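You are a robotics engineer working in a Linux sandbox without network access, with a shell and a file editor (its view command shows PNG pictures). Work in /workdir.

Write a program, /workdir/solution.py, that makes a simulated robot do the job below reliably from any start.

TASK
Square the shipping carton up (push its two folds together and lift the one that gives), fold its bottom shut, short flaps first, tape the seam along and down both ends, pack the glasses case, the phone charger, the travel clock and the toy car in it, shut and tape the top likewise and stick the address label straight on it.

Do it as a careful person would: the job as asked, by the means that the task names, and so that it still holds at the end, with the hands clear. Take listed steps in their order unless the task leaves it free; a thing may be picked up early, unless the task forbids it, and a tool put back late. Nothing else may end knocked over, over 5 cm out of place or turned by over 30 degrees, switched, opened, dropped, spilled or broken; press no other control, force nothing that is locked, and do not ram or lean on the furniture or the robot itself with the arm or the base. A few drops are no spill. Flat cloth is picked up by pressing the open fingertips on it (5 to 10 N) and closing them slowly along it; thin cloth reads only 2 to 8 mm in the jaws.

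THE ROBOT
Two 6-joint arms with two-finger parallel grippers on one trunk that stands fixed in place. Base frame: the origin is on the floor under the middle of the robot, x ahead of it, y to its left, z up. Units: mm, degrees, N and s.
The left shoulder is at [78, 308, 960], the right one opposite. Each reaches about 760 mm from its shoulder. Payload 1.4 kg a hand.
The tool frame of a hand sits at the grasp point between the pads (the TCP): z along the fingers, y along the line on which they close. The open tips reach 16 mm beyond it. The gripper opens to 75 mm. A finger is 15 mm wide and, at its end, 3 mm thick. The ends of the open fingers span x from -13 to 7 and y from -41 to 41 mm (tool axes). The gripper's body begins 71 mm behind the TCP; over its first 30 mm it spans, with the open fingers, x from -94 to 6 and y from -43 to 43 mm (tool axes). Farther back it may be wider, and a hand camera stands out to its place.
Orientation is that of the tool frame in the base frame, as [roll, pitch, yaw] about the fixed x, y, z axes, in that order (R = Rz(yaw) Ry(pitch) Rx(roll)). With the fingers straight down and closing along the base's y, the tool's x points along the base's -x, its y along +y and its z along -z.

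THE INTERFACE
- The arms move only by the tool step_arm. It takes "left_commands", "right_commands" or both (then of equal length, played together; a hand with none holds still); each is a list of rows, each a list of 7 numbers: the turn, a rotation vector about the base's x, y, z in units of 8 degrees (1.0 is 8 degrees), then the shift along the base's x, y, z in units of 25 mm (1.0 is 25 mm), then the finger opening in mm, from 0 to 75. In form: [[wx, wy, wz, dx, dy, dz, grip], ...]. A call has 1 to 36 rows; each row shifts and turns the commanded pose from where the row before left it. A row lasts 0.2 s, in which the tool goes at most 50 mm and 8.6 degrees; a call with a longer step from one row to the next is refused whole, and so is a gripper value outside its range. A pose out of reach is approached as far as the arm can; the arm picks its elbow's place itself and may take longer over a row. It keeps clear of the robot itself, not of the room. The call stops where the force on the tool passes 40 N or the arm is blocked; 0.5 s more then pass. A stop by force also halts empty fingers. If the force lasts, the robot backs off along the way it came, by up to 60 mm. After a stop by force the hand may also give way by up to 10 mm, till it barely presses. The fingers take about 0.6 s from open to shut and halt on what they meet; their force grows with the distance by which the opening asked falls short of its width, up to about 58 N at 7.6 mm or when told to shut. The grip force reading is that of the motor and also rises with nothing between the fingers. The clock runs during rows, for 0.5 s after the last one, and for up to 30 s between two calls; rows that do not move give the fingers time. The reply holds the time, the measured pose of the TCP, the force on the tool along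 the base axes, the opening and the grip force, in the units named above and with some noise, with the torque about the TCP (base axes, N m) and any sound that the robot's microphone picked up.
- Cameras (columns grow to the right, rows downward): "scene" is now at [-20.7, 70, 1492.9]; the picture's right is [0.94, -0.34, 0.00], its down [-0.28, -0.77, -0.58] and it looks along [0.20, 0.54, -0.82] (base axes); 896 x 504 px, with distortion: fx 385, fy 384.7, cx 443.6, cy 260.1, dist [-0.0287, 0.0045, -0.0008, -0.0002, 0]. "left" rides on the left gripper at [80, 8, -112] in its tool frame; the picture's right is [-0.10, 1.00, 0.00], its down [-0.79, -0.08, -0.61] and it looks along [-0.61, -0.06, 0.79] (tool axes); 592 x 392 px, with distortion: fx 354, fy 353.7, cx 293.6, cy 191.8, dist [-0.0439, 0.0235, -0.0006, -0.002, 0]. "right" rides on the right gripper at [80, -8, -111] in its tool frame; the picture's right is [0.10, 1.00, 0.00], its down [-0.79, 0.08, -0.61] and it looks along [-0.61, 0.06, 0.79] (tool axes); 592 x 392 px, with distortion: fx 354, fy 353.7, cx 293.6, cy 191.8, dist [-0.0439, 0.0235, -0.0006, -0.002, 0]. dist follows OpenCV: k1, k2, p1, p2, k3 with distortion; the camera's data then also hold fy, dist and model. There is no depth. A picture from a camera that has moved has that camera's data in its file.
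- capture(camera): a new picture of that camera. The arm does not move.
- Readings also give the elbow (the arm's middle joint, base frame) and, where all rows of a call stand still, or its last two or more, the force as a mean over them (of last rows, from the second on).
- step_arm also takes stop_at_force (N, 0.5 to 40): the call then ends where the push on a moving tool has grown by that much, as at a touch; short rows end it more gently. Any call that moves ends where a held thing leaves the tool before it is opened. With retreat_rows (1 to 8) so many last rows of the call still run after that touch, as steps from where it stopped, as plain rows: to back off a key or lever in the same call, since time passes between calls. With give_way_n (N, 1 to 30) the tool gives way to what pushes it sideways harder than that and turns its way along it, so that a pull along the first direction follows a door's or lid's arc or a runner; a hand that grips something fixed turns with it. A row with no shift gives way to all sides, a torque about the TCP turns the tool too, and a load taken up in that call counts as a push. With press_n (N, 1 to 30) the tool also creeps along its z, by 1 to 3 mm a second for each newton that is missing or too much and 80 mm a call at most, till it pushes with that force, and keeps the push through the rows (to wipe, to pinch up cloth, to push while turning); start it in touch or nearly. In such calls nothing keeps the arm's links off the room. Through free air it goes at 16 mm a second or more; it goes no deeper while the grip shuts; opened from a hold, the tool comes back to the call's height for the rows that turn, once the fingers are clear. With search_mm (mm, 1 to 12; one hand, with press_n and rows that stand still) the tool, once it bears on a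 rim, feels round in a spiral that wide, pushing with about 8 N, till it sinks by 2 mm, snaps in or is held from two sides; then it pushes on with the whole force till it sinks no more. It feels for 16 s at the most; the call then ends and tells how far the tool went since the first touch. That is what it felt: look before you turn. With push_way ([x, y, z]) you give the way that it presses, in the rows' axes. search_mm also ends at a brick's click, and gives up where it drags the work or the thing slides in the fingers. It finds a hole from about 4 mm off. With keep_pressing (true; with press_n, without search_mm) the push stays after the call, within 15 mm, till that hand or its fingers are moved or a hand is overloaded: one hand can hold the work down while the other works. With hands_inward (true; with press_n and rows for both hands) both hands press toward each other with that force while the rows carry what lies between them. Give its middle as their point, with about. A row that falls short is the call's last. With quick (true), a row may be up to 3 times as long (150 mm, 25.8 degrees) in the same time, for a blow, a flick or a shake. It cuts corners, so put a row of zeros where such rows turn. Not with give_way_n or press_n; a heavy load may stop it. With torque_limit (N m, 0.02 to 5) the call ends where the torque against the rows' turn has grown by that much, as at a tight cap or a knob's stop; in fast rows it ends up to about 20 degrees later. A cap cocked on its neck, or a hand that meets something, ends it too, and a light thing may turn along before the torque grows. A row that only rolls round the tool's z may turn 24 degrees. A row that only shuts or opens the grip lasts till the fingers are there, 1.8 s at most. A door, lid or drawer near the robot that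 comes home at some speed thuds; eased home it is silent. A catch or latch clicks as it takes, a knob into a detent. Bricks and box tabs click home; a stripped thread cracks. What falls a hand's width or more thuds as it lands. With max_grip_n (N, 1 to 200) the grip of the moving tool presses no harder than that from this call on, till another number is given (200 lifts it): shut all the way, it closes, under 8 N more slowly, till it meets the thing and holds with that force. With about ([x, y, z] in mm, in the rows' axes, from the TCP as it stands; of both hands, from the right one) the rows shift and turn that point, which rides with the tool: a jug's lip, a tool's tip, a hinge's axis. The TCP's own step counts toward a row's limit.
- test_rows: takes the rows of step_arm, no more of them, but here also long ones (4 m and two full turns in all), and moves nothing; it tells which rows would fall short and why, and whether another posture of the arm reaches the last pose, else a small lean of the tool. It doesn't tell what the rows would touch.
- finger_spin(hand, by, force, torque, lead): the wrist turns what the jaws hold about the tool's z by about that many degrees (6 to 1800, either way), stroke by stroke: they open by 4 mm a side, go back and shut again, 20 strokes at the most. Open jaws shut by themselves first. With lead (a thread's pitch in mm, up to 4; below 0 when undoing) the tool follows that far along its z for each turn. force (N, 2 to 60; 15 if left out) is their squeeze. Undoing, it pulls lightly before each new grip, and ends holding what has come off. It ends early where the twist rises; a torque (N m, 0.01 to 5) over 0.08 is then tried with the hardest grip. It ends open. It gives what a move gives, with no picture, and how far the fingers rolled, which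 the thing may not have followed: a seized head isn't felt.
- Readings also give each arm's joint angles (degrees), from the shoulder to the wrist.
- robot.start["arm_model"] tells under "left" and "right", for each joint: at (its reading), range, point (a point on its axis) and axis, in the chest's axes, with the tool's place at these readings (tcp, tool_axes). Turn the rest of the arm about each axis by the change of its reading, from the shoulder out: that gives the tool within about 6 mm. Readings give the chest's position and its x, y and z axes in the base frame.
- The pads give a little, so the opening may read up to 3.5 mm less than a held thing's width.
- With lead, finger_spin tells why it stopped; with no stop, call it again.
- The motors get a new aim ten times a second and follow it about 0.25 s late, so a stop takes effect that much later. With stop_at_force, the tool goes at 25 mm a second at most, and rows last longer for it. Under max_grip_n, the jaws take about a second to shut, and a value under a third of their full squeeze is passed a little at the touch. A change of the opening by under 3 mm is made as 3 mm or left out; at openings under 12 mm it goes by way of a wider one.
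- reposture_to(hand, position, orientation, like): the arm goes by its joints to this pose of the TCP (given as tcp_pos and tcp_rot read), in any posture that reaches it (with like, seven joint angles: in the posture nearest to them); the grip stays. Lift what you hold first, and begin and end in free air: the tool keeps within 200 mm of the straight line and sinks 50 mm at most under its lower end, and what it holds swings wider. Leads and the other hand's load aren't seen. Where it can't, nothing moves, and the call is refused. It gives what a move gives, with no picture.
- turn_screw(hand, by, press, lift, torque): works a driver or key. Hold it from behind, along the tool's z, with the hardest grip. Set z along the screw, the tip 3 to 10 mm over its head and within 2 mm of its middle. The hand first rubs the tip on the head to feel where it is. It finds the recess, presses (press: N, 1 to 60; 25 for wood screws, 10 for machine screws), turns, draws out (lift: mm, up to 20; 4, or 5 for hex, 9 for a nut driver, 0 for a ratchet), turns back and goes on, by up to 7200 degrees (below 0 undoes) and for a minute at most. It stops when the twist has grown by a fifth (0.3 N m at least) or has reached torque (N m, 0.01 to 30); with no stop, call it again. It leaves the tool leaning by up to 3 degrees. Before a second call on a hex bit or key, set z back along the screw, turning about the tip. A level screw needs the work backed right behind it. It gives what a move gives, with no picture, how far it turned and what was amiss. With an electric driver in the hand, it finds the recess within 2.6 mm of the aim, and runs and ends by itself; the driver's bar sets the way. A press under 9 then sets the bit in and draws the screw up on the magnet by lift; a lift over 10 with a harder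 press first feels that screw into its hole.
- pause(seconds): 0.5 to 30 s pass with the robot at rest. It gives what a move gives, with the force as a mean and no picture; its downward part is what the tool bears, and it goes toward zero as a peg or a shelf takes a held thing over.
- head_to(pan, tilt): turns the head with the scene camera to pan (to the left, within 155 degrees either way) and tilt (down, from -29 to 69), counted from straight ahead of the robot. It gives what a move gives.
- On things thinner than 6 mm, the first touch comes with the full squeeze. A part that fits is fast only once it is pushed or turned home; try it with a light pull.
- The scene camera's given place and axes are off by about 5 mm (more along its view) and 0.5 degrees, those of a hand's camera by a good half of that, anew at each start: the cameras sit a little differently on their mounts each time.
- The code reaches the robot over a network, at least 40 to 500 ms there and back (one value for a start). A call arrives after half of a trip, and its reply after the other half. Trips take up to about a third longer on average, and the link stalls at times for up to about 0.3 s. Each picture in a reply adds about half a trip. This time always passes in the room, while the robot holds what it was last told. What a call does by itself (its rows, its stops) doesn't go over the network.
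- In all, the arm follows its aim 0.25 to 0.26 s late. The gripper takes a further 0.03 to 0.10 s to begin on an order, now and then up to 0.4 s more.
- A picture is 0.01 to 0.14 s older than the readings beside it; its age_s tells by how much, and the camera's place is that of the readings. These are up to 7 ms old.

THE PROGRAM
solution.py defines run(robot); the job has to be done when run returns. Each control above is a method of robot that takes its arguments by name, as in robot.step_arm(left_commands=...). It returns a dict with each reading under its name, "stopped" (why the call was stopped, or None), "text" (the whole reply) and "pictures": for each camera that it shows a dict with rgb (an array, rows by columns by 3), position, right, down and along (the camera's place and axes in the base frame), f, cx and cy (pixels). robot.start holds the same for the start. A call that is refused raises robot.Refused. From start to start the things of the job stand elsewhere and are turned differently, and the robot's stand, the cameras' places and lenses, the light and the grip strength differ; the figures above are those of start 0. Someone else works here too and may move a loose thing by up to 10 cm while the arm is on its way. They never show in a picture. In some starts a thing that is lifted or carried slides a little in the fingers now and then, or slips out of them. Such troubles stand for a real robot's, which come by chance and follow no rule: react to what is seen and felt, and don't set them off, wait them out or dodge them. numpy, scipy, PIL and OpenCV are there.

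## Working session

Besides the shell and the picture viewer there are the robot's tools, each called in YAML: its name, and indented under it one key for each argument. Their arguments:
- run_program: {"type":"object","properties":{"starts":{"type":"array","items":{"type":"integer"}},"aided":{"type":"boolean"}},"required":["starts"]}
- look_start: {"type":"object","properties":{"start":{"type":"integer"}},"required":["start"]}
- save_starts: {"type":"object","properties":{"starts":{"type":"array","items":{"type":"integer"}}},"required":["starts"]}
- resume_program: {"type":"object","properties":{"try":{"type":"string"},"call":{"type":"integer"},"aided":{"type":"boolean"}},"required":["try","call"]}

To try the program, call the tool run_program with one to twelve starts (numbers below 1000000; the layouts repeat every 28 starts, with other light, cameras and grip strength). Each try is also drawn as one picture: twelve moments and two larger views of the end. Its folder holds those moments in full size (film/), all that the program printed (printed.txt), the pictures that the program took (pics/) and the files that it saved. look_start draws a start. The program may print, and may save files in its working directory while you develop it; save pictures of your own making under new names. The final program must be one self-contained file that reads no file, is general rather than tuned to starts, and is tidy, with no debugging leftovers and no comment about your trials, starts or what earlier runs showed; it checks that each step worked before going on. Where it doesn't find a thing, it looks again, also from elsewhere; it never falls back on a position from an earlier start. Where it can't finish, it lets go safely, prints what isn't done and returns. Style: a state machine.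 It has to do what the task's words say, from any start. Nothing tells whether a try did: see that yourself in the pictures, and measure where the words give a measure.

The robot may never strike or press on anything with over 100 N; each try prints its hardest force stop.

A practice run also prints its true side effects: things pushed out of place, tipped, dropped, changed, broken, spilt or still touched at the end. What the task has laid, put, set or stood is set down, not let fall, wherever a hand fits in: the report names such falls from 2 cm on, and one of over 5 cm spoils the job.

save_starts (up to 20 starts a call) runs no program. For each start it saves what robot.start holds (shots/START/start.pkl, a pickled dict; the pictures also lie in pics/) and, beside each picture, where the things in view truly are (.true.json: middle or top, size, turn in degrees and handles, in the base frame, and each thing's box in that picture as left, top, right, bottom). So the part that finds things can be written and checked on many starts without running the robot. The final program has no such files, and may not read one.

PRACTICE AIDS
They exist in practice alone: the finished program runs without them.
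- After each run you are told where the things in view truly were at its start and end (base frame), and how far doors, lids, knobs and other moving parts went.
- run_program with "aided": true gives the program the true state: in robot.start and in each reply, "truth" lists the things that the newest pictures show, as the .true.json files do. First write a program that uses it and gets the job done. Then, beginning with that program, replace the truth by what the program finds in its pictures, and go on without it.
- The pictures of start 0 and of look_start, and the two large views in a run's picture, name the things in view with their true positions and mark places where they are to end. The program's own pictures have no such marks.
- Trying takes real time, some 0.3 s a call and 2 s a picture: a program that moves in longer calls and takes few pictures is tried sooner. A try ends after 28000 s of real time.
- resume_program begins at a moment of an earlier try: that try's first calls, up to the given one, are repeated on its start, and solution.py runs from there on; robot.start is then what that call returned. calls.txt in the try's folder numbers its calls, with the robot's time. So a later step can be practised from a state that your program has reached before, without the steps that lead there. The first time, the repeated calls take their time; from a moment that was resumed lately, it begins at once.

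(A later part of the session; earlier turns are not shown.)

```bash
cd /workdir && sed -n 305,322p src/g_job.py && cat src/e_things.py
```

```text
            body.go(left=[over, on, on.by(push=v - Z * 2), on.by(push=PIN + v * 2)], step=4)

        def swing(corners, force):
            sliding_in = [aim.by(push=Z * -2) for aim in (beside, at_fold) if corners[0] == 0]
            body.go(step=7, right=sliding_in + [on_fold(carton, corner, force, *stance) for corner in corners])
            if sliding_in and body.right.lack() < -14:
                raise Setback('the finger has slipped off the fold')

        before, at_fold = pin(carton, -14, aside), on_fold(carton, 0, 0, *stance)
        beside = at_fold.by(u * 16)
        self.approach(left=before.by(Z * 25), right=beside.by(Z * 25))
        self.make_sure_of('carton')
        level = body.feel('left', -Z, before.by(-Z * BOARD)) + Z * 3.3
        body.go(left=before.by(level + Z * 10), right=beside.by(Z * 6), step=8)
        body.settle('right', tolerance=2)
        if carton.corner < 5:
            hold_down(-14, 5)
            swing((0, 5, 15, 22), 4)
# ---------------------------------------------------------------- the things

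LENGTH, WIDTH, BOARD, FLAP, SLOT = 220.0, 150.0, 3.7, 76.0, 6.0
LONG_HINGE, SHORT_HINGE = 50.7, 46.8             # from the middle of the walls
LEAFLET_LEAN = 33.0

SHAPES = {
    'table': Blocks(upright((0, 0, -1), (1200, 820, 2))),
    'leaflet': Blocks((rot(X, -LEAFLET_LEAN) @ Z * 148.5, rot(X, -LEAFLET_LEAN), (210, 1, 148.5))),
    'tray': Blocks(upright((0, 0, 13), (240, 200, 2))),
    'feeder': Blocks(upright((0, 10, 37), (120, 100, 74))),
    'label': Blocks(upright((0, 0, 74.5), (76, 114, 1))),
    'gun': Blocks(upright((-90, -17, 29), (125, 20, 30)),
                  *(upright((35, 8, 29), (108, 21.5, 50), yaw) for yaw in np.arange(0, 180, 22.5))),
    'case': rounded((0, 0, 22), vec(145, 54, 36), 9),
    'charger': Blocks(upright((0, 0, 31), (30, 42, 2))),
    'clock': rounded((0, 0, 32), vec(56, 28, 56), 5),
    'toppled clock': rounded((0, 0, 18), vec(56, 56, 28), 5),
    'car': Blocks(upright((0, 0, 22), (30, 75, 15)), upright((0, 7, 35), (26, 38, 12))),
}
# What is in the arms' way, where that is more; nothing is known of the room on either side of the table.
BULK = {
    'table': Blocks(upright((-700, -200, 0), (200, 1600, 2000)), upright((700, -200, 0), (200, 1600, 2000))),
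    'tray': Blocks(upright((0, 0, 7), (240, 200, 14))),
    'feeder': Blocks(upright((0, 0, 37), (120, 118, 74))),
    'gun': SHAPES['gun'] + Blocks(upright((115, -30, 29), (82, 70, 58)), upright((35, -5, 29), (130, 90, 58))),
    'charger': Blocks(upright((0, 0, 18), (30, 42, 28))),
    'car': Blocks(upright((0, 0, 23), (40, 76, 38))),
}
CUES = {'carton': brownness, 'table': colour, 'leaflet': whiteness, 'tray': colour, 'feeder': darkness,
        'label': whiteness, 'gun': brownness, 'case': leather, 'charger': whiteness, 'clock': tealness, 'car': redness}
# The scores from which a match in a view of the whole table is beyond doubt.
CONVINCING = dict.fromkeys(CUES, 0.52) | {'clock': 0.42, 'leaflet': 0.48, 'charger': 0.72, 'label': 0.7}


@dataclass
class Thing:
    """A rigid thing on the table."""
    name: str
    centre: np.ndarray
    yaw: float = 0.0
    toppled: bool = field(default=False, kw_only=True)

    @cached_property
    def R(self):
        return rot(Z, self.yaw)

    @property
    def shape(self):
        return 'toppled ' * self.toppled + self.name

    @property
    def stances(self):
        """The ways in which the thing may have come to rest."""
        stances = (replace(self, toppled=toppled) for toppled in (False, True))
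        return [stance for stance in stances if not stance.toppled or stance.shape in SHAPES]

    @property
    def blocks(self):
        return SHAPES[self.shape].placed(self.centre, self.R)

    @property
    def bulk(self):
        return BULK[self.name].placed(self.centre, self.R) if self.name in BULK else self.blocks

    @property
    def middle(self):
        outline = self.blocks.balls(10)[:, :3]
        return (outline.min(axis=0) + outline.max(axis=0)) / 2

    @property
    def place(self):
        return vec(*self.centre[:2], self.yaw)

    def at(self, place):
        return replace(self, centre=on_table(place), yaw=place[2])

    def point(self, *local):
        return self.centre + self.R @ local

    def way_to(self, other):
        """How far it is to another place, where a degree counts as two millimetres."""
        return math.hypot(norm(other.centre - self.centre), 2 * wrap(other.yaw - self.yaw))

    def moved(self, shift, turn=0.0):
        return replace(self, centre=self.centre + shift, yaw=self.yaw + turn)


@dataclass
class Flap:
    """The hinge of a flap: its middle, the ways along it, into the carton and up the open flap, and its length."""
    hinge: np.ndarray
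    along: np.ndarray
    inward: np.ndarray
    up: np.ndarray
    length: float

    def radial(self, angle):
        return self.up * cos(angle) + self.inward * sin(angle)

    def normal(self, angle):
        """The way that the flap's outer face looks."""
        return self.radial(angle - 90)

    def point(self, angle, radius, off=0.0, along=0.0):
        return self.hinge + self.radial(angle) * radius + self.normal(angle) * off + self.along * along

    def block(self, angle):
        return (self.point(angle, FLAP / 2), np.transpose([self.along, self.normal(angle), self.radial(angle)]),
                (self.length / 2, BOARD / 2, FLAP / 2))


@dataclass
class Carton(Thing):
    """The carton. Its centre is the spot of the table under its middle, and its x runs along its length.

    Its walls make the angle corner with each other. Its sides count from the end at +x to the left;
    upper and lower hold their flaps' angles. A lying carton's upper flaps point to its -y.
    """
    lying: bool = True
    corner: float = 2.0
    upper: tuple = (0, 0, 0, 0)
    lower: tuple = (0, 0, 0, 0)

    @cached_property
    def frame(self):
        """The middle of the walls, and axes with z toward the upper flaps."""
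        if self.lying:
            return self.centre + Z * (BOARD + WIDTH / 2 * sin(self.corner)), self.R @ rot(X, 90)
        return self.centre + Z * (LONG_HINGE + (BOARD / 2 if any(self.lower) else FLAP)), self.R

    def flap(self, side, end=1):
        middle, R = self.frame
        length, width = R[:, 0] * LENGTH, R @ heading(self.corner) * WIDTH
        out, along = ((length, width), (width, -length), (-length, -width), (-width, length))[side]
        inward, up = cross(R[:, 2], unit(along)), R[:, 2] * end
        hinge = middle + out / 2 - inward * BOARD / 2 + up * (LONG_HINGE if side % 2 else SHORT_HINGE)
        return Flap(hinge, unit(along), inward, up, norm(along) - SLOT)

    @cached_property
    def blocks(self):
        blocks = []
        for side in range(4):
            upper, lower = self.flap(side), self.flap(side, -1)
            blocks += [upper.block(self.upper[side]), lower.block(self.lower[side]),
                       ((upper.hinge + lower.hinge) / 2, np.transpose([upper.along, upper.inward, upper.up]),
                        ((upper.length + SLOT) / 2, BOARD / 2, norm(upper.hinge - lower.hinge) / 2))]
        return Blocks(*blocks)

    @property
    def slack(self):
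        """Whether the walls are up, but free to swing out of square."""
        return self.corner > 10 and not any(self.lower) and max(self.upper) < 60

    def with_flap(self, side, angle):
        return replace(self, upper=(*self.upper[:side], angle, *self.upper[side + 1:]))

    def opened(self, corner):
        """The lying carton with its walls swung up, and its lowest wall where it was."""
        return replace(self, corner=corner).moved(self.R[:, 0] * WIDTH / 2 * (cos(corner) - cos(self.corner)))

    def end_for_end(self):
        """The same standing carton, with its sides counted from the other end."""
        upper, lower = (angles[2:] + angles[:2] for angles in (self.upper, self.lower))
        return replace(self, yaw=self.yaw + (180 if self.yaw < -50 else -180), upper=upper, lower=lower)

    def tipped(self):
        """The carton after a quarter turn that takes its top to its +y."""
        if self.lying:
            return replace(self, lying=False)
        upper, lower = (tuple(angles[side] for side in (0, 3, 2, 1)) for angles in (self.lower, self.upper))
        return replace(self, lying=True, upper=upper, lower=lower, corner=180 - self.corner)

    def on_way(self, goal, share, lift):
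        """The carton in the hands, part of the way to a goal; to one a quarter turn on, it rolls over an edge."""
        middle = self.frame[0] + (goal.frame[0] - self.frame[0]) * share
        turn = rot(Z, (goal.yaw - self.yaw) * share)
        held = replace(self, corner=self.corner + (goal.corner - self.corner) * share)
        if goal.lying != self.lying:
            first, last = self.frame[0] - self.centre, goal.frame[0] - goal.centre
            edge, last_edge = self.centre + self.R[:, 1] * last[2], goal.centre - goal.R[:, 1] * first[2]
            turn = turn @ rot(self.R[:, 0], -90 * share)
            middle = edge + (last_edge - edge) * min(1, 2 * share) + turn @ (self.frame[0] - edge)
        held.frame = (middle + Z * lift, turn @ self.frame[1])
        return held


def on_table(point):
    return vec(point[0], point[1], TABLE_TOP)


def inside_edge(table, points):
    """How far some points all stay inside the table's front edge."""
    return SHAPES['table'].half[0, 1] + dot(points - table.centre, table.R[:, 1]).min()


def refine(view, thing, cue, reaches=(5, 3, 2), covers=Blocks()):
    """A thing's exact place, from a near guess, and the share of its outline that shows there."""
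    def placed(changes):
        return thing.moved(vec(*changes[:2], 0), changes[2])

    spacing = max(3.0, thing.blocks.half.max() / 30)
    changes, shares = fit_edges(lambda changes: [(view, placed(changes).blocks)], [cue], vec(15, 15, 8),
                                reaches, spacing, covers)
    return placed(changes), shares[0]


def search(view, thing, seeds, radius, yaws, stride=5.0):
    """The best match of a thing near any of the seeds, with its score."""
    cue = CUES[thing.name](view)
    score, found = max((scan(view, cue, replace(stance, centre=on_table(seed)), radius, yaws, stride)
                        for seed in seeds for stance in thing.stances), key=lambda match: match[0])
    return score, refine(view, found, cue, (stride + 1, 3, 2))[0]


def has_moved(view, thing):
    """Whether a thing shows clearly better somewhere else than at its place."""
    cue, turns = (cardboard(view), vec(0)) if thing.name == 'carton' else (CUES[thing.name](view), vec(0, 180))
    here, elsewhere = (scan(view, cue, thing, radius, thing.yaw + turns, 6)[0] for radius in (6, 108))
    return elsewhere - here > np.clip(0.47 - here, 0.13, 0.25)


def match_carton(view, guess, radius, turn):
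    """The carton's place and shape near a guess, and the share of its outline that shows there."""
    cue = cardboard(view)
    sprung = [10 < angle < 89.5 for angle in guess.upper]

    def fitted(carton, flaps, reaches):
        def changed(by):
            shaped = replace(carton, corner=carton.corner + by[3], upper=tuple(carton.upper + by[4:8]))
            return shaped.moved(vec(*by[:2], 0), by[2])

        def model(by):
            bent = changed(by)
            frame, bent = bent.frame, replace(bent, lower=tuple(carton.lower + by[8:]))
            bent.frame = frame
            return [(view, bent.blocks)]

        on_flaps = not carton.lying and not any(carton.lower)
        spread = vec(15, 15, 8, 10 * carton.slack, *flaps * vec(*sprung), *[flaps * on_flaps] * 4) + 0.001
        changes, shares = fit_edges(model, [cue], spread, reaches)
        return changed(changes), shares[0]

    corners = [corner for corner in range(18, 125, 14) if abs(corner - guess.corner) < 2.5 * turn]
    yaws = guess.yaw + np.arange(-turn, turn + 1, 6)
    matches = sorted((scan(view, cue, replace(guess, corner=corner), radius, yaws, 9)
                      for corner in (corners if guess.slack else [guess.corner])), key=lambda match: -match[0])
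    carton = max((fitted(match, 0, (8, 5, 3)) for _, match in matches[:3]), key=lambda fit: fit[1])[0]
    for side in (3, 1, 0, 2):
        if sprung[side]:
            carton = max((carton.with_flap(side, angle) for angle in range(-6, 90, 4)),
                         key=lambda other: evidence(view, cue, other.blocks) - abs(other.upper[side] - guess.upper[side]) / 8)
    return fitted(carton, 3, (4, 3, 2))


def survey(view):
    """All things on the table as one view shows them, each with the score of its match."""
    found = {}

    def find(thing, seeds, radius, yaws, stride):
        found[thing.name] = search(view, thing, seeds, radius, yaws, stride)
        return found[thing.name][1]

    carton = find(Carton('carton', NONE), blobs(view, brownness(view), 750, 300), 48, range(0, 180, 4), 8)
    find(Thing('gun', NONE), blobs(view, redness(view), 790, 110, 3), 56, range(0, 360, 8), 8)
    clock = find(Thing('clock', NONE), blobs(view, tealness(view), 780, 50, 3), 15, range(0, 180, 8), 3)
    case = find(Thing('case', NONE), [clock.centre], 160, range(0, 180, 6), 5)
    find(Thing('car', NONE), [clock.centre], 160, range(0, 180, 8), 4)
    tray = find(Thing('tray', NONE), [(clock.centre + case.centre) / 2], 45, range(0, 180, 2), 3)
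    find(Thing('charger', NONE), [tray.centre], 110, range(0, 180, 10), 4)
    print_closed = cv2.morphologyEx(whiteness(view), cv2.MORPH_CLOSE, np.ones((5, 5)))
    label = find(Thing('label', NONE), blobs(view, print_closed, 815, 80, 12), 20, range(0, 180, 5), 4)
    find(Thing('feeder', NONE), [label.centre], 36, [label.yaw, label.yaw - 180], 4)
    leaflet = find(Thing('leaflet', NONE), [carton.centre + X * 200], 320, range(-150, -30, 3), 8)
    find(Thing('table', NONE), [leaflet.centre], 120, leaflet.yaw + np.arange(-15, 15), 6)
    found['carton'] = found['carton'][0], min((carton, carton.moved(NONE, -180)), key=lambda c: slot_light(view, c))
    return found


def slot_light(view, carton):
    """How light a view is where a flat carton has its two dark slots."""
    slots = [carton.flap(1, end).point(0, radius, BOARD / 2, LENGTH / 2 + aside)
             for end in (1, -1) for radius in range(10, 70, 5) for aside in range(-6, 7)]
    return sample(whiteness(view), view.project(np.array(slots))).reshape(-1, 13).min(axis=1).mean()


def tape_shows(view, points, across):
    """At which points the tape's deeper colour shows to both sides, against the card farther out."""
    patches = points[:, None] + across * vec(-44, -38, 38, 44, -13, -9, -5, 5, 9, 13)[:, None]
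    card, one, other = (np.median(tints, axis=1)
                        for tints in np.hsplit(sample(brownness(view), view.project(patches))[..., 0], (4, 7)))
    return np.minimum(one, other) - card > 0.35


def handle_end(view):
    """How far the gun's handle stands up in the jaws, in degrees, by where the hand's camera shows its corner."""
    crimson = cv2.GaussianBlur(view.light @ vec(1, -2, 1), (0, 0), 3) > 0.5
    _, parts, sizes, _ = cv2.connectedComponentsWithStats(crimson.astype(np.uint8))
    if sizes[1:, cv2.CC_STAT_AREA].max(initial=0) < 4000:
        raise Setback('the tape gun is not in the hand')
    rows, columns = np.nonzero(parts == 1 + sizes[1:, cv2.CC_STAT_AREA].argmax())
    return rows[np.argsort(2 * columns - rows)[:200]].mean() / (0.059 * view.K[1, 1])


def prong_lines(view, charger):
    """How clearly fine lines show where a charger has its prongs."""
    patch = np.array([[charger.point(x, y, 18) for x in range(-10, 11)] for y in range(26, 36, 2)])
    return abs(np.diff(sample(view.light, view.project(patch))[..., 1].mean(axis=0), 2)).mean()
```

```bash
cd /workdir && cat src/d_sight.py
```

```text
# ---------------------------------------------------------------- sight

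class View:
    """A picture, its camera's place, and the parts of the robot that hide some of it."""

    def __init__(self, picture, screens):
        self.light = np.log(cv2.GaussianBlur(np.asarray(picture['rgb'], np.float32), (0, 0), 0.7) + 8)
        self.p = vec(*picture['position'])
        self.R = axes(vec(*picture['along']), vec(*picture['right']))
        self.K = np.array([[picture['f'], 0, picture['cx']], [0, picture.get('fy', picture['f']), picture['cy']],
                           [0, 0, 1]], float)
        self.distortion = vec(*picture.get('dist', [0] * 5))
        self.screens = screens[(screens[:, :3] - self.p) @ self.R[:, 2] > 40 + screens[:, 3]]

    def moved(self, shift, turn):
        """The same view from a camera shifted and turned; what hides things near the camera goes along."""
        view = copy.copy(self)
        view.p, view.R = self.p + shift, turn @ self.R
        view.screens = carried(self.screens - (*self.p, 0), view.p, turn)
        return view

    def project(self, points):
        local = (points - self.p) @ self.R
        depth = np.maximum(local[..., 2], 1)
        x, y = local[..., 0] / depth, local[..., 1] / depth
        square = np.minimum(x * x + y * y, 3)
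        k1, k2, p1, p2, k3 = self.distortion
        scale = 1 + square * (k1 + square * (k2 + square * k3)) + 2 * np.clip(p1 * y + p2 * x, -0.1, 0.1)
        return np.stack([self.K[0, 0] * (x * scale + p2 * square) + self.K[0, 2],
                         self.K[1, 1] * (y * scale + p1 * square) + self.K[1, 2]], axis=-1)

    def shows(self, points, margin=0.03):
        """Which points are in the picture and not behind the robot."""
        pixels, distance = self.project(points), norm(points - self.p)
        centres = self.screens[:, :3] - self.p
        along = np.clip(unit(points - self.p) @ centres.T, 0, distance[..., None])
        aside = dot(centres, centres) - 2 * along * (unit(points - self.p) @ centres.T) + along ** 2
        hidden = (aside < (self.screens[:, 3] + margin * norm(centres)) ** 2).any(axis=-1)
        return ~hidden & (pixels > 3).all(axis=-1) & (pixels < vec(*self.light.shape[1::-1]) - 4).all(axis=-1)

    def hidden(self):
        """A mask of the pixels that the robot may hide."""
        mask = np.zeros(self.light.shape[:2], np.uint8)
        for *centre, radius in self.screens:
            ring = axes(centre - self.p, Y)[:, :2] @ [cos(np.arange(0, 360, 30)), sin(np.arange(0, 360, 30))]
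            cv2.fillPoly(mask, [self.project(centre + ring.T * (radius + 0.025 * norm(centre - self.p))).astype(np.int32)], 1)
        return mask > 0


def sample(image, pixels):
    """An image's values at these pixels, with its channels last."""
    flat = pixels.reshape(-1, pixels.shape[-2], 2).astype(np.float32)
    parts = [cv2.remap(image, flat[k:k + 30000], None, cv2.INTER_LINEAR, borderMode=cv2.BORDER_REPLICATE)
             for k in range(0, len(flat), 30000)]
    return np.concatenate(parts).reshape(pixels.shape[:-1] + (-1,))


def contrast(inside, outside):
    """With one channel, how much higher the inside is; with more, how much it differs."""
    step = inside - outside
    return step[..., 0] if step.shape[-1] == 1 else norm(step)


class Outline:
    """Points on those edges of some blocks that a view shows against something farther off."""

    def __init__(self, view, blocks, spacing, covers=Blocks()):
        index, local, along = blocks.edge_points(spacing)
        points = blocks.world(index, local)
        rays, distance = unit(points - view.p), norm(points - view.p)
        aside = unit(cross(rays, blocks.world(index, local + along) - points))
        one, other = (blocks.depths(view.p, unit(rays + sign * aside / distance[:, None])) - distance
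                      for sign in (0.3, -0.3))
        keep = (np.minimum(one, other) > -4) & (np.minimum(one, other) < 12) & (np.maximum(one, other) > 25)
        keep &= covers.depths(view.p, rays) > distance - 2
        self.index, self.local, self.along = index[keep], local[keep], along[keep]
        self.outward = (aside * np.sign(one - other)[:, None])[keep]

    def points(self, blocks):
        return blocks.world(self.index, self.local)

    def normals(self, view, blocks):
        """The way out of the outline at each point, in the picture."""
        pixels = view.project(self.points(blocks))
        normals = unit(view.project(blocks.world(self.index, self.local + self.along)) - pixels)[:, ::-1] * (1, -1)
        return normals * np.sign(dot(view.project(self.points(blocks) + self.outward) - pixels, normals))[:, None]


def find_edges(cue, pixels, normals, reach):
    """How far along each normal the clearest edge of the cue lies, and how clear it is."""
    steps = np.arange(-reach - 1.5, reach + 1.6, 0.5)
    profile = sample(cue, pixels[:, None] + normals[:, None] * steps[:, None])
    strength = contrast(profile[:, :-4], profile[:, 4:])
    steps = steps[2:-2]
    best = np.clip((strength * (1 - 0.5 * (steps / (reach + 1)) ** 2)).argmax(axis=1), 1, len(steps) - 2)
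    before, peak, after = (strength[np.arange(len(best)), best + k] for k in (-1, 0, 1))
    between = np.clip(0.5 * (before - after) / np.minimum(before - 2 * peak + after, -1e-6), -1, 1)
    return steps[best] + 0.5 * between, peak


def fit_edges(model, cues, spread, reaches, spacing=6.0, covers=Blocks()):
    """The changes to a model that lay its outlines on the cues' edges, and each view's share of points that fit.

    model(changes) gives a view and some blocks for each cue; spread is how large each change may well be.
    """
    changes = np.zeros(len(spread))
    for reach in reaches:
        scene = model(changes)
        outlines = [Outline(view, blocks, spacing, covers) for view, blocks in scene]
        found = []
        for (view, blocks), outline, cue in zip(scene, outlines, cues):
            points, normals = outline.points(blocks), outline.normals(view, blocks)
            found.append((normals, view.shows(points), *find_edges(cue, view.project(points), normals, reach)))
        normals, shown, offsets, strength = map(np.concatenate, zip(*found))
        places = [dot(normals, np.concatenate([view.project(outline.points(blocks))
                                               for (view, blocks), outline in zip(model(changes + nudge), outlines)]))
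                  for nudge in np.vstack([0 * spread, np.diag(0.01 * spread)])]
        slopes = (places[1:] - places[0]).T / (0.01 * spread)
        step, noise = np.zeros(len(spread)), max(0.6, reach / 4)
        for _ in range(6):
            weights = shown * np.clip(2 * strength - 0.6, 0, 1) / (noise ** 2 + (offsets - slopes @ step) ** 2)
            step = np.linalg.solve((slopes.T * weights) @ slopes + np.diag(spread ** -2.0),
                                   (slopes.T * weights) @ offsets - changes / spread ** 2)
        changes = changes + step
    return changes, [(shown & (abs(offsets) < 1.5) & (strength > 0.4)).sum() / max(shown.sum(), 0.25 * len(shown))
                     for _, shown, offsets, strength in found]


def scan(view, cue, thing, radius, yaws, stride=5.0):
    """The place within a radius, and the yaw among those given, at which a thing's outline shows best."""
    ticks = np.arange(-(radius // stride), radius // stride + 1) * stride
    shifts = np.stack(np.meshgrid(ticks, ticks, [0]), axis=-1).reshape(-1, 1, 3)
    open_view = 1 - view.hidden().astype(np.float32)
    best = (-np.inf, thing)
    for yaw in yaws:
        turned = thing.moved(NONE, yaw - thing.yaw)
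        blocks = turned.blocks
        outline = Outline(view, blocks, max(7.0, blocks.half.max() / 8))
        points = outline.points(blocks)
        aside = outline.normals(view, blocks) * (1.2 + 0.6 * stride * view.K[0, 0] / norm(thing.centre - view.p))
        pixels = view.project(points + shifts)
        clear = np.clip(contrast(sample(cue, pixels - aside), sample(cue, pixels + aside)), -0.5, 1.3)
        seen = sample(open_view, pixels)[..., 0]
        scores = dot(np.tanh(clear), seen) / np.maximum(seen.sum(axis=1), 0.75 * len(points))
        if scores.max() > best[0]:
            best = (scores.max(), turned.moved(shifts[scores.argmax(), 0]))
    return best


def evidence(view, cue, blocks):
    """The length of outline that shows where these blocks have it, less the length that does not.

    Edges that lie on each other in the picture count once.
    """
    outline = Outline(view, blocks, 8.0)
    points = outline.points(blocks)
    pixels = view.project(points)
    strength = find_edges(cue, pixels, outline.normals(view, blocks), 1.5)[1]
    crowding = np.exp(-(norm(pixels - pixels[:, None]) / 6) ** 2).sum(axis=1)
    return 16 * dot((np.tanh(strength) - 0.55) / crowding, view.shows(points))


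def blobs(view, cue, height, size, count=4):
    """The places at some height over the table where the cue stands out most over a patch of this size."""
    grid = np.stack(np.meshgrid(np.arange(-100, 1000, 5.0), np.arange(-900, 900, 5.0), [height]), axis=-1)[:, :, 0]
    pixels = view.project(grid)
    inside = (pixels > 0).all(axis=-1) & (pixels < view.light.shape[1::-1]).all(axis=-1)
    plan = sample(cue, pixels)[..., 0]
    plan = (cv2.GaussianBlur(plan, (0, 0), size / 20) - cv2.GaussianBlur(plan, (0, 0), size / 9)) * inside
    peaks = plan * (plan == cv2.dilate(plan, np.ones((9, 9))))
    return grid.reshape(-1, 3)[np.argsort(-peaks, axis=None)[:count]]


class Eyes:
    """The three cameras, with the faults of their mounts."""

    def __init__(self, robot, body):
        self.robot, self.body = robot, body
        self.faults = {camera: np.zeros(6) for camera in ('scene', *HANDS)}
        self.calibrated = False

    def raw(self, camera):
        """A view placed as the robot reads it, with the posture of the arm that carries the camera."""
        picture = self.robot.capture(camera=camera)['pictures'][camera]
        arms = self.body.arms
        screens = [arm.nominal.balls(arm.q, arm.width) if hand == camera else arm.balls(arm.q)
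                   for hand, arm in arms.items()]
        view = View(picture, np.vstack(screens))
        return (view, arms[camera].reading, arms[camera].q) if camera in arms else (view,)

    @staticmethod
    def corrected(faults, chain, view, reading=None, q=None):
        """A raw view, placed where its camera truly was."""
        shift, turn = NONE, np.eye(3)
        if reading:
            p, R = chain.pose(q)
            turn = R @ reading[1].T
            shift = p + turn @ (view.p - reading[0]) - view.p
        view = view.moved(shift, turn)
        view.p, view.R = view.p + view.R @ faults[:3], view.R @ from_rotvec(faults[3:])
        return view

    def view(self, camera='scene'):
        chain = self.body.arms[camera].chain if camera in HANDS else None
        return self.corrected(self.faults[camera], chain, *self.raw(camera))

    def calibrate(self, shots, thing):
        """Find the faults of arms and cameras from raw views of one thing; tell where it is."""
        arm_spread = [1, 0.4, 0.4, 1.3, 1.8, 2.2, 4, 3, 3, 0.6, 0.5, 2.5, 2.5, 3, 0.25, 0.25, 0.2]
        spread = vec(*arm_spread, *arm_spread, 5, 5, 8, 0.5, 0.5, 0.5, 15, 15, 3)

        def unpack(changes):
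            chains = {hand: Chain(hand, changes[k:k + 11]) for hand, k in zip(HANDS, (0, 17))}
            faults = {'left': changes[11:17], 'right': changes[28:34], 'scene': changes[34:40]}
            return chains, faults, thing.moved(vec(*changes[40:42], 0), changes[42])

        def model(changes):
            chains, faults, placed = unpack(changes)
            blocks = placed.blocks
            return [(self.corrected(faults[camera], chains.get(camera), *shot), blocks) for camera, shot in shots]

        cues = [brownness(shot[0]) for _, shot in shots]
        changes, shares = fit_edges(model, cues, spread, (50, 35, 20, 10, 5, 3, 3), spacing=8)
        if np.median(shares) < 0.5:
            raise Setback('the views of the carton do not agree')
        chains, self.faults, placed = unpack(changes)
        for hand, arm in self.body.arms.items():
            q = arm.joints(arm.aim)
            arm.chain = chains[hand]
            arm.aim = arm.posture(q)
        self.calibrated = True
        return placed


# Cues: images in which a thing stands out from its surroundings by about 1.

def brownness(view):
    return (view.light[..., 0] - view.light[..., 2]) / 0.3


def red_tint(view):
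    tint = view.light[..., 0] - view.light[..., 1]
    return tint - np.median(tint)


def redness(view):
    return np.clip(red_tint(view) - 0.25, 0, 0.5) / 0.35


def leather(view):
    tint = cv2.GaussianBlur(red_tint(view), (0, 0), 1)
    near_red = cv2.dilate((tint > 0.6).astype(np.float32), np.ones((7, 7)))
    return np.clip(tint, 0, 0.3) / 0.2 * (1 - near_red)


def tealness(view):
    return np.clip(-red_tint(view), 0, 0.5) / 0.3


def whiteness(view):
    return view.light.min(axis=2) / 0.25


def darkness(view):
    return -view.light[..., 0] / 0.6


def colour(view):
    return view.light / 0.25


def cardboard(view):
    return np.dstack([1.4 * brownness(view), view.light[..., 1] / 0.4])
```

```bash
cd /workdir && cat src/f_moves.py
```

```text
# ---------------------------------------------------------------- how the hands may do each step
# Each function here gives, for one or both hands, the ways among which the planner chooses.

CAMERA_AT = vec(80, 0, -112)                     # in the tool's axes
CLEAR_SIGHT = unit(vec(-0.38, 0, 0.92))          # where a hand camera looks past the fingers
GENTLE = 20.0                                    # the grip on the goods
PIN = Z * -13                                    # the push that holds the flat carton down
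SUPPLE = Q_HIGH - (0, 0, 15, 0, 0, 0)            # folded beyond this, an arm is too stiff to press with measure
SQUEEZE = 11.0                                   # with which the hands carry the carton between them
INNER, OUTER = 1, -1                             # the fingers of a hand that stands astride a wall
# The stages of a way along which the carton is taken: the share of the way, and the lift.
STAGES = (0, 0), (0, 10), (0.25, 10), (0.5, 10), (0.75, 10), (1, 10), (1, 0)
# The leading fingertip's way in creasing a short flap: inside the hinge, below it, and the jaws' opening.
DEEP_CREASE = (42, 25, 60), (32, 42, 40), (27, 44, 30), (18, 44, 19), (27, 44, 34)
SHALLOW_CREASE = (44, 18, 66), (42, 28, 58), (40, 33, 52), (38, 35, 48), (42, 28, 56)
# The stages of folding a long flap: its angle, the push that it takes, and the jaws' opening.
LONG_FOLD = (0, 2, 48), (12, 5.5, 48), (22, 7.5, 48), (34, 7.5, 48), (46, 7.5, 44), (60, 8, 38), (75, 8, 28), (90, 9, 22)


def dragging(carton, goal, crosswise):
    """Both hands press on the flat carton and slide it."""
    clear = 30 + WIDTH * sin(carton.corner)

    def path(side, apart, across, lean, toward, roll):
        R = axes(leaning(heading(toward), lean), heading(toward + roll))
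        spot = Z * 11 + (X * across * 3.5 + Y * side * apart * 0.7 if crosswise else Y * across - X * side * apart)
        begin, end = (at.centre + times(at.R, spot) for at in (carton, goal))
        pull = 3 * (end - begin) / (norm(end - begin)[..., None] + 10)
        return [Aim(point, rot(Z, at.yaw - carton.yaw) @ R, TIP, push, 0)
                for at, point, push in ((carton, begin + Z * clear, NONE), (carton, begin, Z * -6), (goal, end, pull - Z * 6),
                                        (goal, end, Z * -2), (goal, end + Z * clear, NONE))]

    return {hand: Ways(partial(path, SIDE[hand]), (80, 120, 150), (-35, 0, 35), (0, 0, 40), (-70, 0, 70),
                       (90, 180, 270)) for hand in HANDS}


def pin(carton, depth, aside, lean=28.0, twist=0.0):
    """Shut fingertips on the strip of the flat carton's lower layer that shows in front of the short flap."""
    u, v, _ = carton.R.T
    z = leaning(v, lean) + u * sin(aside)
    return Aim(carton.flap(3).point(0, FLAP - depth, -BOARD / 2, 15), rot(z, twist) @ axes(z, -u), TIP, grip=0)


def on_fold(carton, corner, force, lean, aside, last_lean, last_aside, twist):
    """An open hand's lower fingertip behind the right fold, when the walls have opened so far."""
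    u, v, _ = carton.R.T
    foot = carton.point((LENGTH - WIDTH * cos(carton.corner)) / 2, -50, 2)
    out = (WIDTH - 3) * cos(corner) + max(0, corner - 60) * 0.25
    up = WIDTH * sin(corner) - min(corner / 4, 13)
    share = np.clip((corner - 40) / 95, 0, 1)
    z = leaning(-u, lean + (last_lean - lean) * share) + v * sin(aside + (last_aside - aside) * share)
    return Aim(foot + u * out + Z * up, rot(z, twist * share) @ axes(z, -v), TIP - Y * 38,
               force * (Z * cos(corner) / 4 - u), 75)


def squaring(carton, table, obstacles):
    """The left hand holds the lower layer down, the right pushes its fold toward the other and lifts it."""
    opened = {corner: carton.opened(corner).blocks for corner in (22, 50, 90, 122)}

    def left(aside, lean, twist):
        deep = pin(carton, lean / 4, aside, lean, twist).by(push=PIN)
        return [pin(carton, -16, aside), pin(carton, 5, aside).by(near=opened[22], push=PIN),
                pin(carton, 0, aside, lean, twist), *(deep.by(near=opened[corner]) for corner in (50, 90, 122)), deep]

    def right(*stance):
        fold = {corner: on_fold(carton, corner, 3, *stance) for corner in (0, *opened, 150)}
        return [fold[0].by(carton.R[:, 0] * 16), fold[22], fold[0],
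                *(fold[corner].by(near=opened[corner]) for corner in (50, 90, 122)), fold[150]]

    spots = np.array([left(0, 0, 0)[0].point, right(0, 0, 0, 0, 0)[0].point])
    square, swung_over = (obstacles.gaps(opened[corner].balls()).min() for corner in (90, 122))
    room = min(inside_edge(table, spots) - 8, swung_over + 0.3 * square + 2)
    return {'left': Ways(left, (-10, 0, 35), (32, 46, 55), (-25, 0, 25), room=room, limits=SUPPLE),
            'right': Ways(right, (18, 25, 40), (-10, 0, 35), (20, 35, 75), (-25, 0, 45), (-40, 0, 40), fuss=8)}


def carrying(carton, goal, left, from_above):
    """The jaws stand astride two edges, and the outer pads hold the stiff carton by two opposite walls.

    In a quarter turn the hands go along for the first half; then the carton pivots between the pads.
    """
    pivot = 45 * (goal.lying != carton.lying)

    def path(side, inward, pitch, face):
        depth = np.clip(75 * sin(inward) * cos(abs(pitch) + pivot / 2) - 14, 20, 42)

        def hold(share, lift, off=0.0):
            held, slope = carton.on_way(goal, share, lift), pitch + pivot * min(0.5, 1.5 - 2 * share)
            wall, away = held.flap(side), -Z if carton.lying else -held.flap(left).along
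            away, down, half = (-wall.up, -away, LONG_HINGE) if from_above else (away, -wall.up, wall.length / 2 + SLOT)
            ahead = away * cos(slope) + down * sin(slope)
            R = axes(ahead * cos(inward) + wall.inward * sin(inward), cross(ahead, wall.inward) * np.sign(face))
            middle = (wall.hinge + held.flap(side, -1).hinge) / 2
            return Aim(middle - wall.inward * (BOARD / 2 + off) + away * (depth - half), R, TIP + Y * 37.5 * np.sign(face),
                       wall.inward * (0 if off else SQUEEZE), 75, held.blocks)

        return [hold(0, 0, 30), hold(0, 0, 3), *(hold(*stage) for stage in STAGES), hold(1, -4), hold(1, 0, 3), hold(1, 0, 25)]

    return {hand: Ways(partial(path, side), (28 + pivot / 3, 45 + pivot / 5, 65), (pivot * 0.7 - 45, 0, 45 - pivot * 0.7), (-1, 0.01, 1))
            for hand, side in zip(HANDS, (left, (left + 2) % 4))}


def means_of_moving(carton, goal):
    """The holds by which the carton can be taken to a goal."""
    if carton.corner < 25:
        return [dragging(carton, goal, crosswise) for crosswise in (False, True)]
    if goal.lying and not carton.slack:
        return [carrying(carton, goal, 2, False)]
    if carton.lying:
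        return [pinching(carton, goal, **{hand: 1}) for hand in HANDS]
    lefts = [side for side in range(4) if carton.flap(side).inward[1] + goal.flap(side).inward[1] < -0.6]
    pinches = [pinching(carton, goal, left=left, right=(left + 2) % 4)
               for left in lefts if max(carton.upper[left % 2::2]) < 15]
    return pinches + [carrying(carton, goal, left, above) for left in lefts for above in (False, True) if not carton.slack]


def towing(carton, goal):
    """One hand draws the standing carton along by an open flap."""
    return [pinching(carton, goal, **{hand: side}) for hand in HANDS for side in range(4)
            if not carton.lying and max(carton.upper) < 15]


def tipping(carton):
    return means_of_moving(carton, carton.tipped())


def truing(carton):
    return means_of_moving(carton, carton)


def pinching(carton, goal, **sides):
    """Each hand pinches the open flap on a side; so they take the carton to its goal."""
    def path(side, along, slant, face, first_bend, last_bend):
        def hold(share, lift, grip=0, back=0.0):
            held = carton.on_way(goal, share, lift)
            flap, bend = held.flap(side), carton.upper[side] + first_bend + (last_bend - first_bend) * share
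            R = axes(flap.along * sin(slant) - flap.radial(bend) * cos(slant), flap.along * np.sign(face))
            return Aim(flap.point(bend, 58 + back, 0, along), R, grip=grip, near=held.blocks if grip else Blocks())

        return [hold(0, 0, 56, 45), hold(0, 0, 56), hold(0, 0), *(hold(*stage) for stage in STAGES),
                hold(1, 0, 40), hold(1, 0, 40, 42)]

    spread, bend = (45, 14) if carton.lying else (85, 5) if 1 in sides.values() else (30, 5)
    return {hand: Ways(partial(path, side), (-spread, 0, spread), (-55, 0, 55), (-1, 0.01, 1), *[(-bend, 0, bend)] * 2)
            for hand, side in sides.items()}


def with_flaps(carton, **angles):
    """The carton with its upper flaps at these angles: short and long, or far and near for one long flap."""
    names = (('short',), ('far', 'long'), ('short',), ('near', 'long'))
    return replace(carton, upper=tuple(next((angles[name] for name in own if name in angles), old)
                                       for own, old in zip(names, carton.upper)))


def fingertip(flap, into, across, face, near, point, push=NONE, grip=75, finger=INNER):
    """An aim for one fingertip of a hand that leans into the carton over a flap's hinge, and closes across it."""
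    closing = flap.radial(90 - into)
    z = times(rot(closing, across), flap.radial(180 - into))
    at = TIP + Y * np.sign(face) * finger * grip / 2
    return Aim(point, axes(z, cross(closing * np.sign(face), z)), at, push, grip, near)


def folding_short(carton):
    """An open hand's leading finger folds a short flap in; astride the wall, the jaws then crease it beyond flat."""
    near = with_flaps(carton, short=170).blocks

    def path(side, *stance):
        flap = carton.flap(side)
        tip = partial(fingertip, flap, *stance, near)
        crease = SHALLOW_CREASE if side == 0 and any(carton.lower) else DEEP_CREASE
        return [tip(flap.point(0, 61, 28)),
                *(tip(flap.point(angle, 61 - angle / 9, 4), flap.normal(angle) * -min(2 + angle / 6, 5))
                  for angle in range(0, 91, 15)),
                *(tip(flap.point(90, inside, -below), Z * -4, grip) for inside, below, grip in crease),
                tip(flap.point(90, 42, -25), grip=64), tip(flap.point(90, 45, 30)), tip(flap.point(90, -30, 45))]

    return {hand: Ways(partial(path, side), (0, 12, 22), (-50, 0, 50), (-1, 0.01, 1))
            for hand, side in zip(HANDS, (2, 0))}


def folding_long(carton):
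    """Each hand in turn folds a long flap with its outer pad, while the other backs the opposite side.

    So that the carton does not tip, the left hand keeps its own flap down as it backs its side.
    On the packed carton one short flap is creased less, and the right hand keeps that down.
    """
    packed = any(carton.lower)
    shut = with_flaps(carton, short=95, long=90).blocks
    thrusts = [force * cos(angle) for angle, force, _ in LONG_FOLD]

    def path(side, into, across, face):
        flap, first = carton.flap(side), min(carton.upper[side], 50)
        along = 50.0 * packed * (side - 2)

        def tip(angle, radius, off, grip):
            return fingertip(flap, into, across, face, shut + Blocks(flap.block(angle)),
                             flap.point(angle, radius, off, along), NONE, grip, OUTER)

        above, astride, released = tip(first, 88, 16, 48), tip(first, 64, 16, 48), tip(60, 60, 8, 26)
        fold = [tip(max(angle, first), 64, 2, grip).by(push=flap.normal(angle) * -force)
                for angle, force, grip in LONG_FOLD]
        fold = [astride, *fold, released, released.by(Z * 40)]
        if side == 1:
            on = fingertip(flap, into, across, face, shut, flap.point(90, 31, 2, along), grip=46)
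            backing = [on.by(flap.inward * 9, push=flap.inward * thrust, brace=Z * -11) for thrust in thrusts]
            return [above, *fold, on.by(Z * 50), on.by(brace=Z * -8), *backing, on.by(Z * 20), on.by(Z * 50)]
        on = tip(first, 30, 7, 35)
        if packed:
            on = fingertip(flap, 6, 2 * np.sign(face), face, shut, flap.point(90, 24, 0, along + 5), grip=36)
            above = on.by(Z * 92)
        backing = [on.by(flap.inward * 9 - Z * 3, push=flap.inward * thrust, brace=Z * -3 * packed) for thrust in thrusts]
        return [above, on, *backing, on, on.by(Z * 30), astride, *fold]

    return {hand: Ways(partial(path, side), (24 - 6 * side, 30 - 5 * side, 36), (-40, 0, 40), (-1, 0.01, 1))
            for hand, side in zip(HANDS, (1, 3))}


# The tape gun in the left hand, whose fingers slant along the handle toward the roller.
GUN_HOLD, GUN_AXES = vec(-55, -17, 29), axes(leaning(X, 42), -X)
GUN_BALLS = np.array([(*vec(35, 8, 29) + 30 * heading(angle), 30) for angle in range(0, 360, 60)]
                     + [(x, y, z, 13) for x, y in ((143, -52), (125, -30), (105, -5)) for z in (13, 45)]
                     + [(x, -17, 29, 17) for x in range(-140, -20, 25)]
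                     + [(x, -34 - x / 10, 3, 5) for x in range(-30, 120, 36)], float)
GUN = Load(4.1, (vec(25, -2, 29) - GUN_HOLD) @ GUN_AXES, carried(GUN_BALLS, -GUN_HOLD @ GUN_AXES, GUN_AXES.T))
ROLLER = (vec(143, -52, 29) - GUN_HOLD) @ GUN_AXES
GUN_SWAY = 5.0
# The roller's way: along the seam, beside and above it, the handle's lean ahead, and the push ahead and down.
# On the end wall the gun is tilted back till its blade cuts.
STROKE = ((-89, 0, 10, 56, 1.5, 8), (-100, 0, 14, 56, 0, 0), (-134, 3, 12, 56, 0, 0), (-134, 3, -23, 56, 0, 0),
          (-117, 3, -23, 56, -6, 0), (-118, 3, -61, 56, -6, 1), (-120, 3, -61, 45, -7, 0), (-124, 3, -61, 33, -7, 0),
          (-143, 3, -56, 38, 0, 0), (-143, 3, 20, 42, 0, 0))


def on_seam(carton, along, up):
    return carton.frame[0] + carton.R[:, 0] * along + Z * (LONG_HINGE + BOARD / 2 + up)


def fetching(gun, carton):
    """The left hand comes down on the handle of the lying gun."""
    def path(ahead, rise):
        grasp = Aim(gun.point(*GUN_HOLD), gun.R @ GUN_AXES, grip=60, near=carton.blocks)
        return [grasp.by(gun.R[:, 0] * ahead + Z * rise), grasp]

    return {'left': Ways(path, (-20, 0, 60), (45, 60, 70))}


def sliding(gun, goal, carton):
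    """A hand takes the lying gun by its handle and slides it over the table."""
    def path(lean, aside, face):
        R = axes(leaning(X, lean) + Y * sin(aside), X * np.sign(face))
        first, last = (Aim(at.point(*GUN_HOLD), at.R @ R, grip=50, near=carton.blocks) for at in (gun, goal))
        return [first.by(Z * 60), first, first.by(grip=0), first.by(grip=0, push=Z * 3), last.by(grip=0, push=Z * 3),
                last.by(grip=0), last, last.by(Z * 60)]

    return [{hand: Ways(path, (0, 15, 42), (-20, 0, 20), (-1, 0.01, 1))} for hand in HANDS]


def taping(carton, droop=0.0, sway=GUN_SWAY):
    """The right hand holds the near flap down; the roller shuts the far one and tapes to the near end and down it.

    The gun droops in the jaws by some degrees, and its weight sways the roller aside.
    """
    shut = with_flaps(carton, short=90, long=90)
    far, near = shut.flap(1), shut.flap(3)
    ahead, across = -carton.R[:, 0], carton.R[:, 1]

    def rolling(along, aside, up, lean, forward, down):
        R = axes(-across, leaning(-ahead, lean)) @ GUN_AXES @ rot(Y, -droop)
        return Aim(on_seam(carton, along, up) + across * (aside + sway), R, rot(Y, droop) @ ROLLER,
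                   ahead * forward - Z * down, 0)

    def gun(lean):
        landing = [rolling(22, 0, up, lean, 0, down).by(FLAP * (far.radial(max(angle, carton.upper[1])) - far.inward))
                   for angle, up, down in ((45, 35, 0), (45, 15, 0), (60, 12, 4), (75, 12, 6), (90, 12, 11))]
        return landing[:1] * 4 + landing + [rolling(*stage) for stage in STROKE + STROKE[-1:]]

    def holder(along, lean, toward, roll):
        R = axes(leaning(heading(carton.yaw + toward), lean), heading(roll))
        angles = np.maximum((45, 48, 62, 76, 90, 90), 90 * (carton.upper[3] > 80))
        aims = [Aim(near.point(angle, 55, off, along), R, TIP, near.normal(angle) * -force, 0,
                    shut.blocks + Blocks(near.block(angle), far.block(45)))
                for angle, off, force in zip(angles, (25, 5, 5, 5, 3, 25), (0, 1, 3, 6, 14, 0))]
        against = [aims[-2].by(brace=ahead * -0.65 * forward) for *_, forward, _ in STROKE]
        return aims[:-1] + aims[-2:-1] * 4 + against + aims[-1:]

    return {'left': Ways(gun, (40, 48, 58), load=GUN),
            'right': Ways(holder, (0, 60, 92), (0, 10, 55), (30, 90, 200), (90, 200, 330))}


def peering(hand, point, carton, slant=NONE, along=None):
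    """A hand's camera looks at a point, as nearly as may be from above or at a given slant.

    A long thing shows whole only if the picture's rows run along it.
    """
    def path(tilt_x, tilt_y, roll, distance):
        R = axes(X * sin(tilt_x) + Y * sin(tilt_y) - Z + slant, heading(roll)) @ axes(CLEAR_SIGHT, X).T
        return [Aim(point, R, CAMERA_AT + CLEAR_SIGHT * distance, grip=75, near=carton.blocks)]

    rolls = [(0, 180, 360)] if along is None else [along + side + vec(-35, 0, 35) for side in (-90, 90)]
    return [{hand: Ways(path, (-30, 0, 30), (-30, 0, 30), roll, (200, 230 if along is None else 280, 330))}
            for roll in rolls]


@dataclass
class Stowage:
    """How a good is packed."""
    place: tuple                                 # in the carton
    turn: float                                  # against the carton
    width: float                                 # in the jaws
    leeway: float                                # how far off its middle they may hold it
    slope: float                                 # how steeply it may come down without toppling


GOODS = {'charger': Stowage((-45, 31), 90, 30, 9, 36), 'car': Stowage((64, 33), 90, 32, 5, 20),
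         'case': Stowage((22, -29), 0, 54, 48, 12), 'clock': Stowage((1, 35), 90, 56, 0, 16)}


def stowed(carton, name):
    return Thing(name, carton.point(*GOODS[name].place, 2 * BOARD - 4), carton.yaw + GOODS[name].turn)


def packing(carton, good, others, packed):
    """The right hand takes a good from among others and stands it in the carton.

    It leans to fit between the flaps, so the good may come down on one edge first.
    """
    stowage, goal = GOODS[good.name], stowed(carton, good.name)
    inside = sum((stowed(carton, name).bulk for name in packed), carton.blocks)
    along, across = heading(-stowage.turn), heading(90 - stowage.turn)
    outline = SHAPES[good.shape].balls(10)[:, :3]
    half_length, height = (outline @ along).max(), max(29, outline[:, 2].max() - 14)

    def path(face, ends, lean, tilt, pitch, pick_tilt, off, higher, stretch):
        R = axes(leaning(along, lean - pitch), along * face)
        at = times(np.swapaxes(R, -1, -2), -along * off - Z * (height + higher))
        pick = Aim(good.centre + Z * 4, rot(Z, good.yaw + ends) @ R, at)
        pick = Aim(pick.tcp, rot(Z, good.yaw + ends) @ rot(along, pick_tilt) @ R, grip=min(stowage.width + 18, 70),
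                   near=others + carton.blocks)
        R = goal.R @ rot(across, -pitch) @ R
        rise = abs(sin(tilt)) * stowage.width / 2 + abs(sin(pitch)) * half_length
        place = Aim(goal.centre + Z * rise, rot(carton.R[:, 0], tilt) @ R, at, grip=stowage.width + 8, near=inside)
        return [pick.by(Z * 55 - pick.R[..., 2] * 30), pick, place, place.by(Z * 110),
                place.by(Z * 184 - carton.R[:, 1] * max(0, y), R=rot(sideways, stretch) @ R)]

    (x, y), slope, sideways = stowage.place, stowage.slope, cross(carton.centre - Chain('right').foot, Z)
    return [{'right': Ways(partial(path, face, ends), x / 2.2 + vec(-1, 0, 1) * (16 + stowage.leeway / 4), y / 3 + vec(-6, 0, 6), (-slope, 0, slope),
                           (-25, 0, 25), vec(-1, x / 70, 1) * stowage.leeway, (-2, 0, 2), (0, 15, 35), fuss=20)}
            for face in (1, -1) for ends in (0, 180)[:1 + (good.name != 'charger')]]


def feeder_under(label):
    return Thing('feeder', label.point(0, 26, 0), label.yaw)


def on_label(label, slant, pitch, face):
    """Fingertips that close from above and below on the label's free end."""
    ahead = heading(label.yaw + 90 + slant)
    R = axes(leaning(ahead, 90 - pitch), cross(ahead, Z) * np.sign(face))
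    return Aim(label.point(0, -45, 75) + label.R[:, 0] * 21 * sin(slant), R, TIP, grip=40)


def label_on(carton, ends, aside):
    """The label in its place: along the seam, with its free end toward one end of the carton."""
    top = on_seam(carton, -42 * np.sign(ends), 0) + carton.R[:, 1] * aside
    return Thing('label', top - Z * 75, carton.yaw - 90 * np.sign(ends))


def dab(label, x, y, lean, toward, roll):
    """Shut fingertips that press on a spot of the label."""
    return Aim(label.point(x, y, 75), axes(leaning(heading(toward), lean), heading(roll)), TIP, Z * -8, 0)


def labelling(carton, label, stance=None):
    """The right hand draws the label off the feeder and brings it to the carton, where the left presses it on.

    Once the label is in the hand, the hand's stance on it is given.
    """
    stances = ((-90, 0, 90), (2, 8, 20), (-1, 0.01, 1)) if stance is None else np.outer(stance, (1, 1, 1))

    def ways(goal):
        def right(slant, pitch, face):
            hold = on_label(label, slant, pitch, face).by(near=carton.blocks)
            laid = on_label(goal, slant, pitch + 4, face).by(Z * 6, grip=0, near=carton.blocks)
            return [hold.by(hold.R[..., 2] * vec(-35, -35, 0)), hold, hold.by(label.R[:, 1] * -15 + Z * 100, grip=0),
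                    laid.by(Z * 60 + goal.R[:, 1] * 12), laid, laid.by(laid.R[..., 2] * -45, grip=14)]

        def left(*stance):
            press = dab(goal, 0, 18, *stance).by(near=carton.blocks)
            return [press.by(Z * 55, push=NONE)] * 4 + [press] * 2

        return {'right': Ways(right, *stances, load=Load()),
                'left': Ways(left, (0, 8, 45), (-120, -45, 30), (60, 180, 300))}

    return [ways(label_on(carton, ends, -28 * np.sign(carton.R[0, 1]))) for ends in (1, -1)]


def smoothing(label):
    """A hand dabs the laid label all over."""
    def path(*stance):
        dabs = [dab(label, x * way, y, *stance)
                for y, way in ((46, 1), (23, -1), (0, 1), (-23, -1), (-46, 1)) for x in (-25, 0, 25)]
        clear = [press.by(Z * 9, push=NONE) for press in dabs]
        return [clear[0].by(Z * 30), *itertools.chain(*zip(clear, dabs, dabs, clear)), clear[-1].by(Z * 30)]

    return [{hand: Ways(path, (0, 0, 50), (-120, 0, 120), (60, 180, 300), fuss=30)} for hand in HANDS]
```

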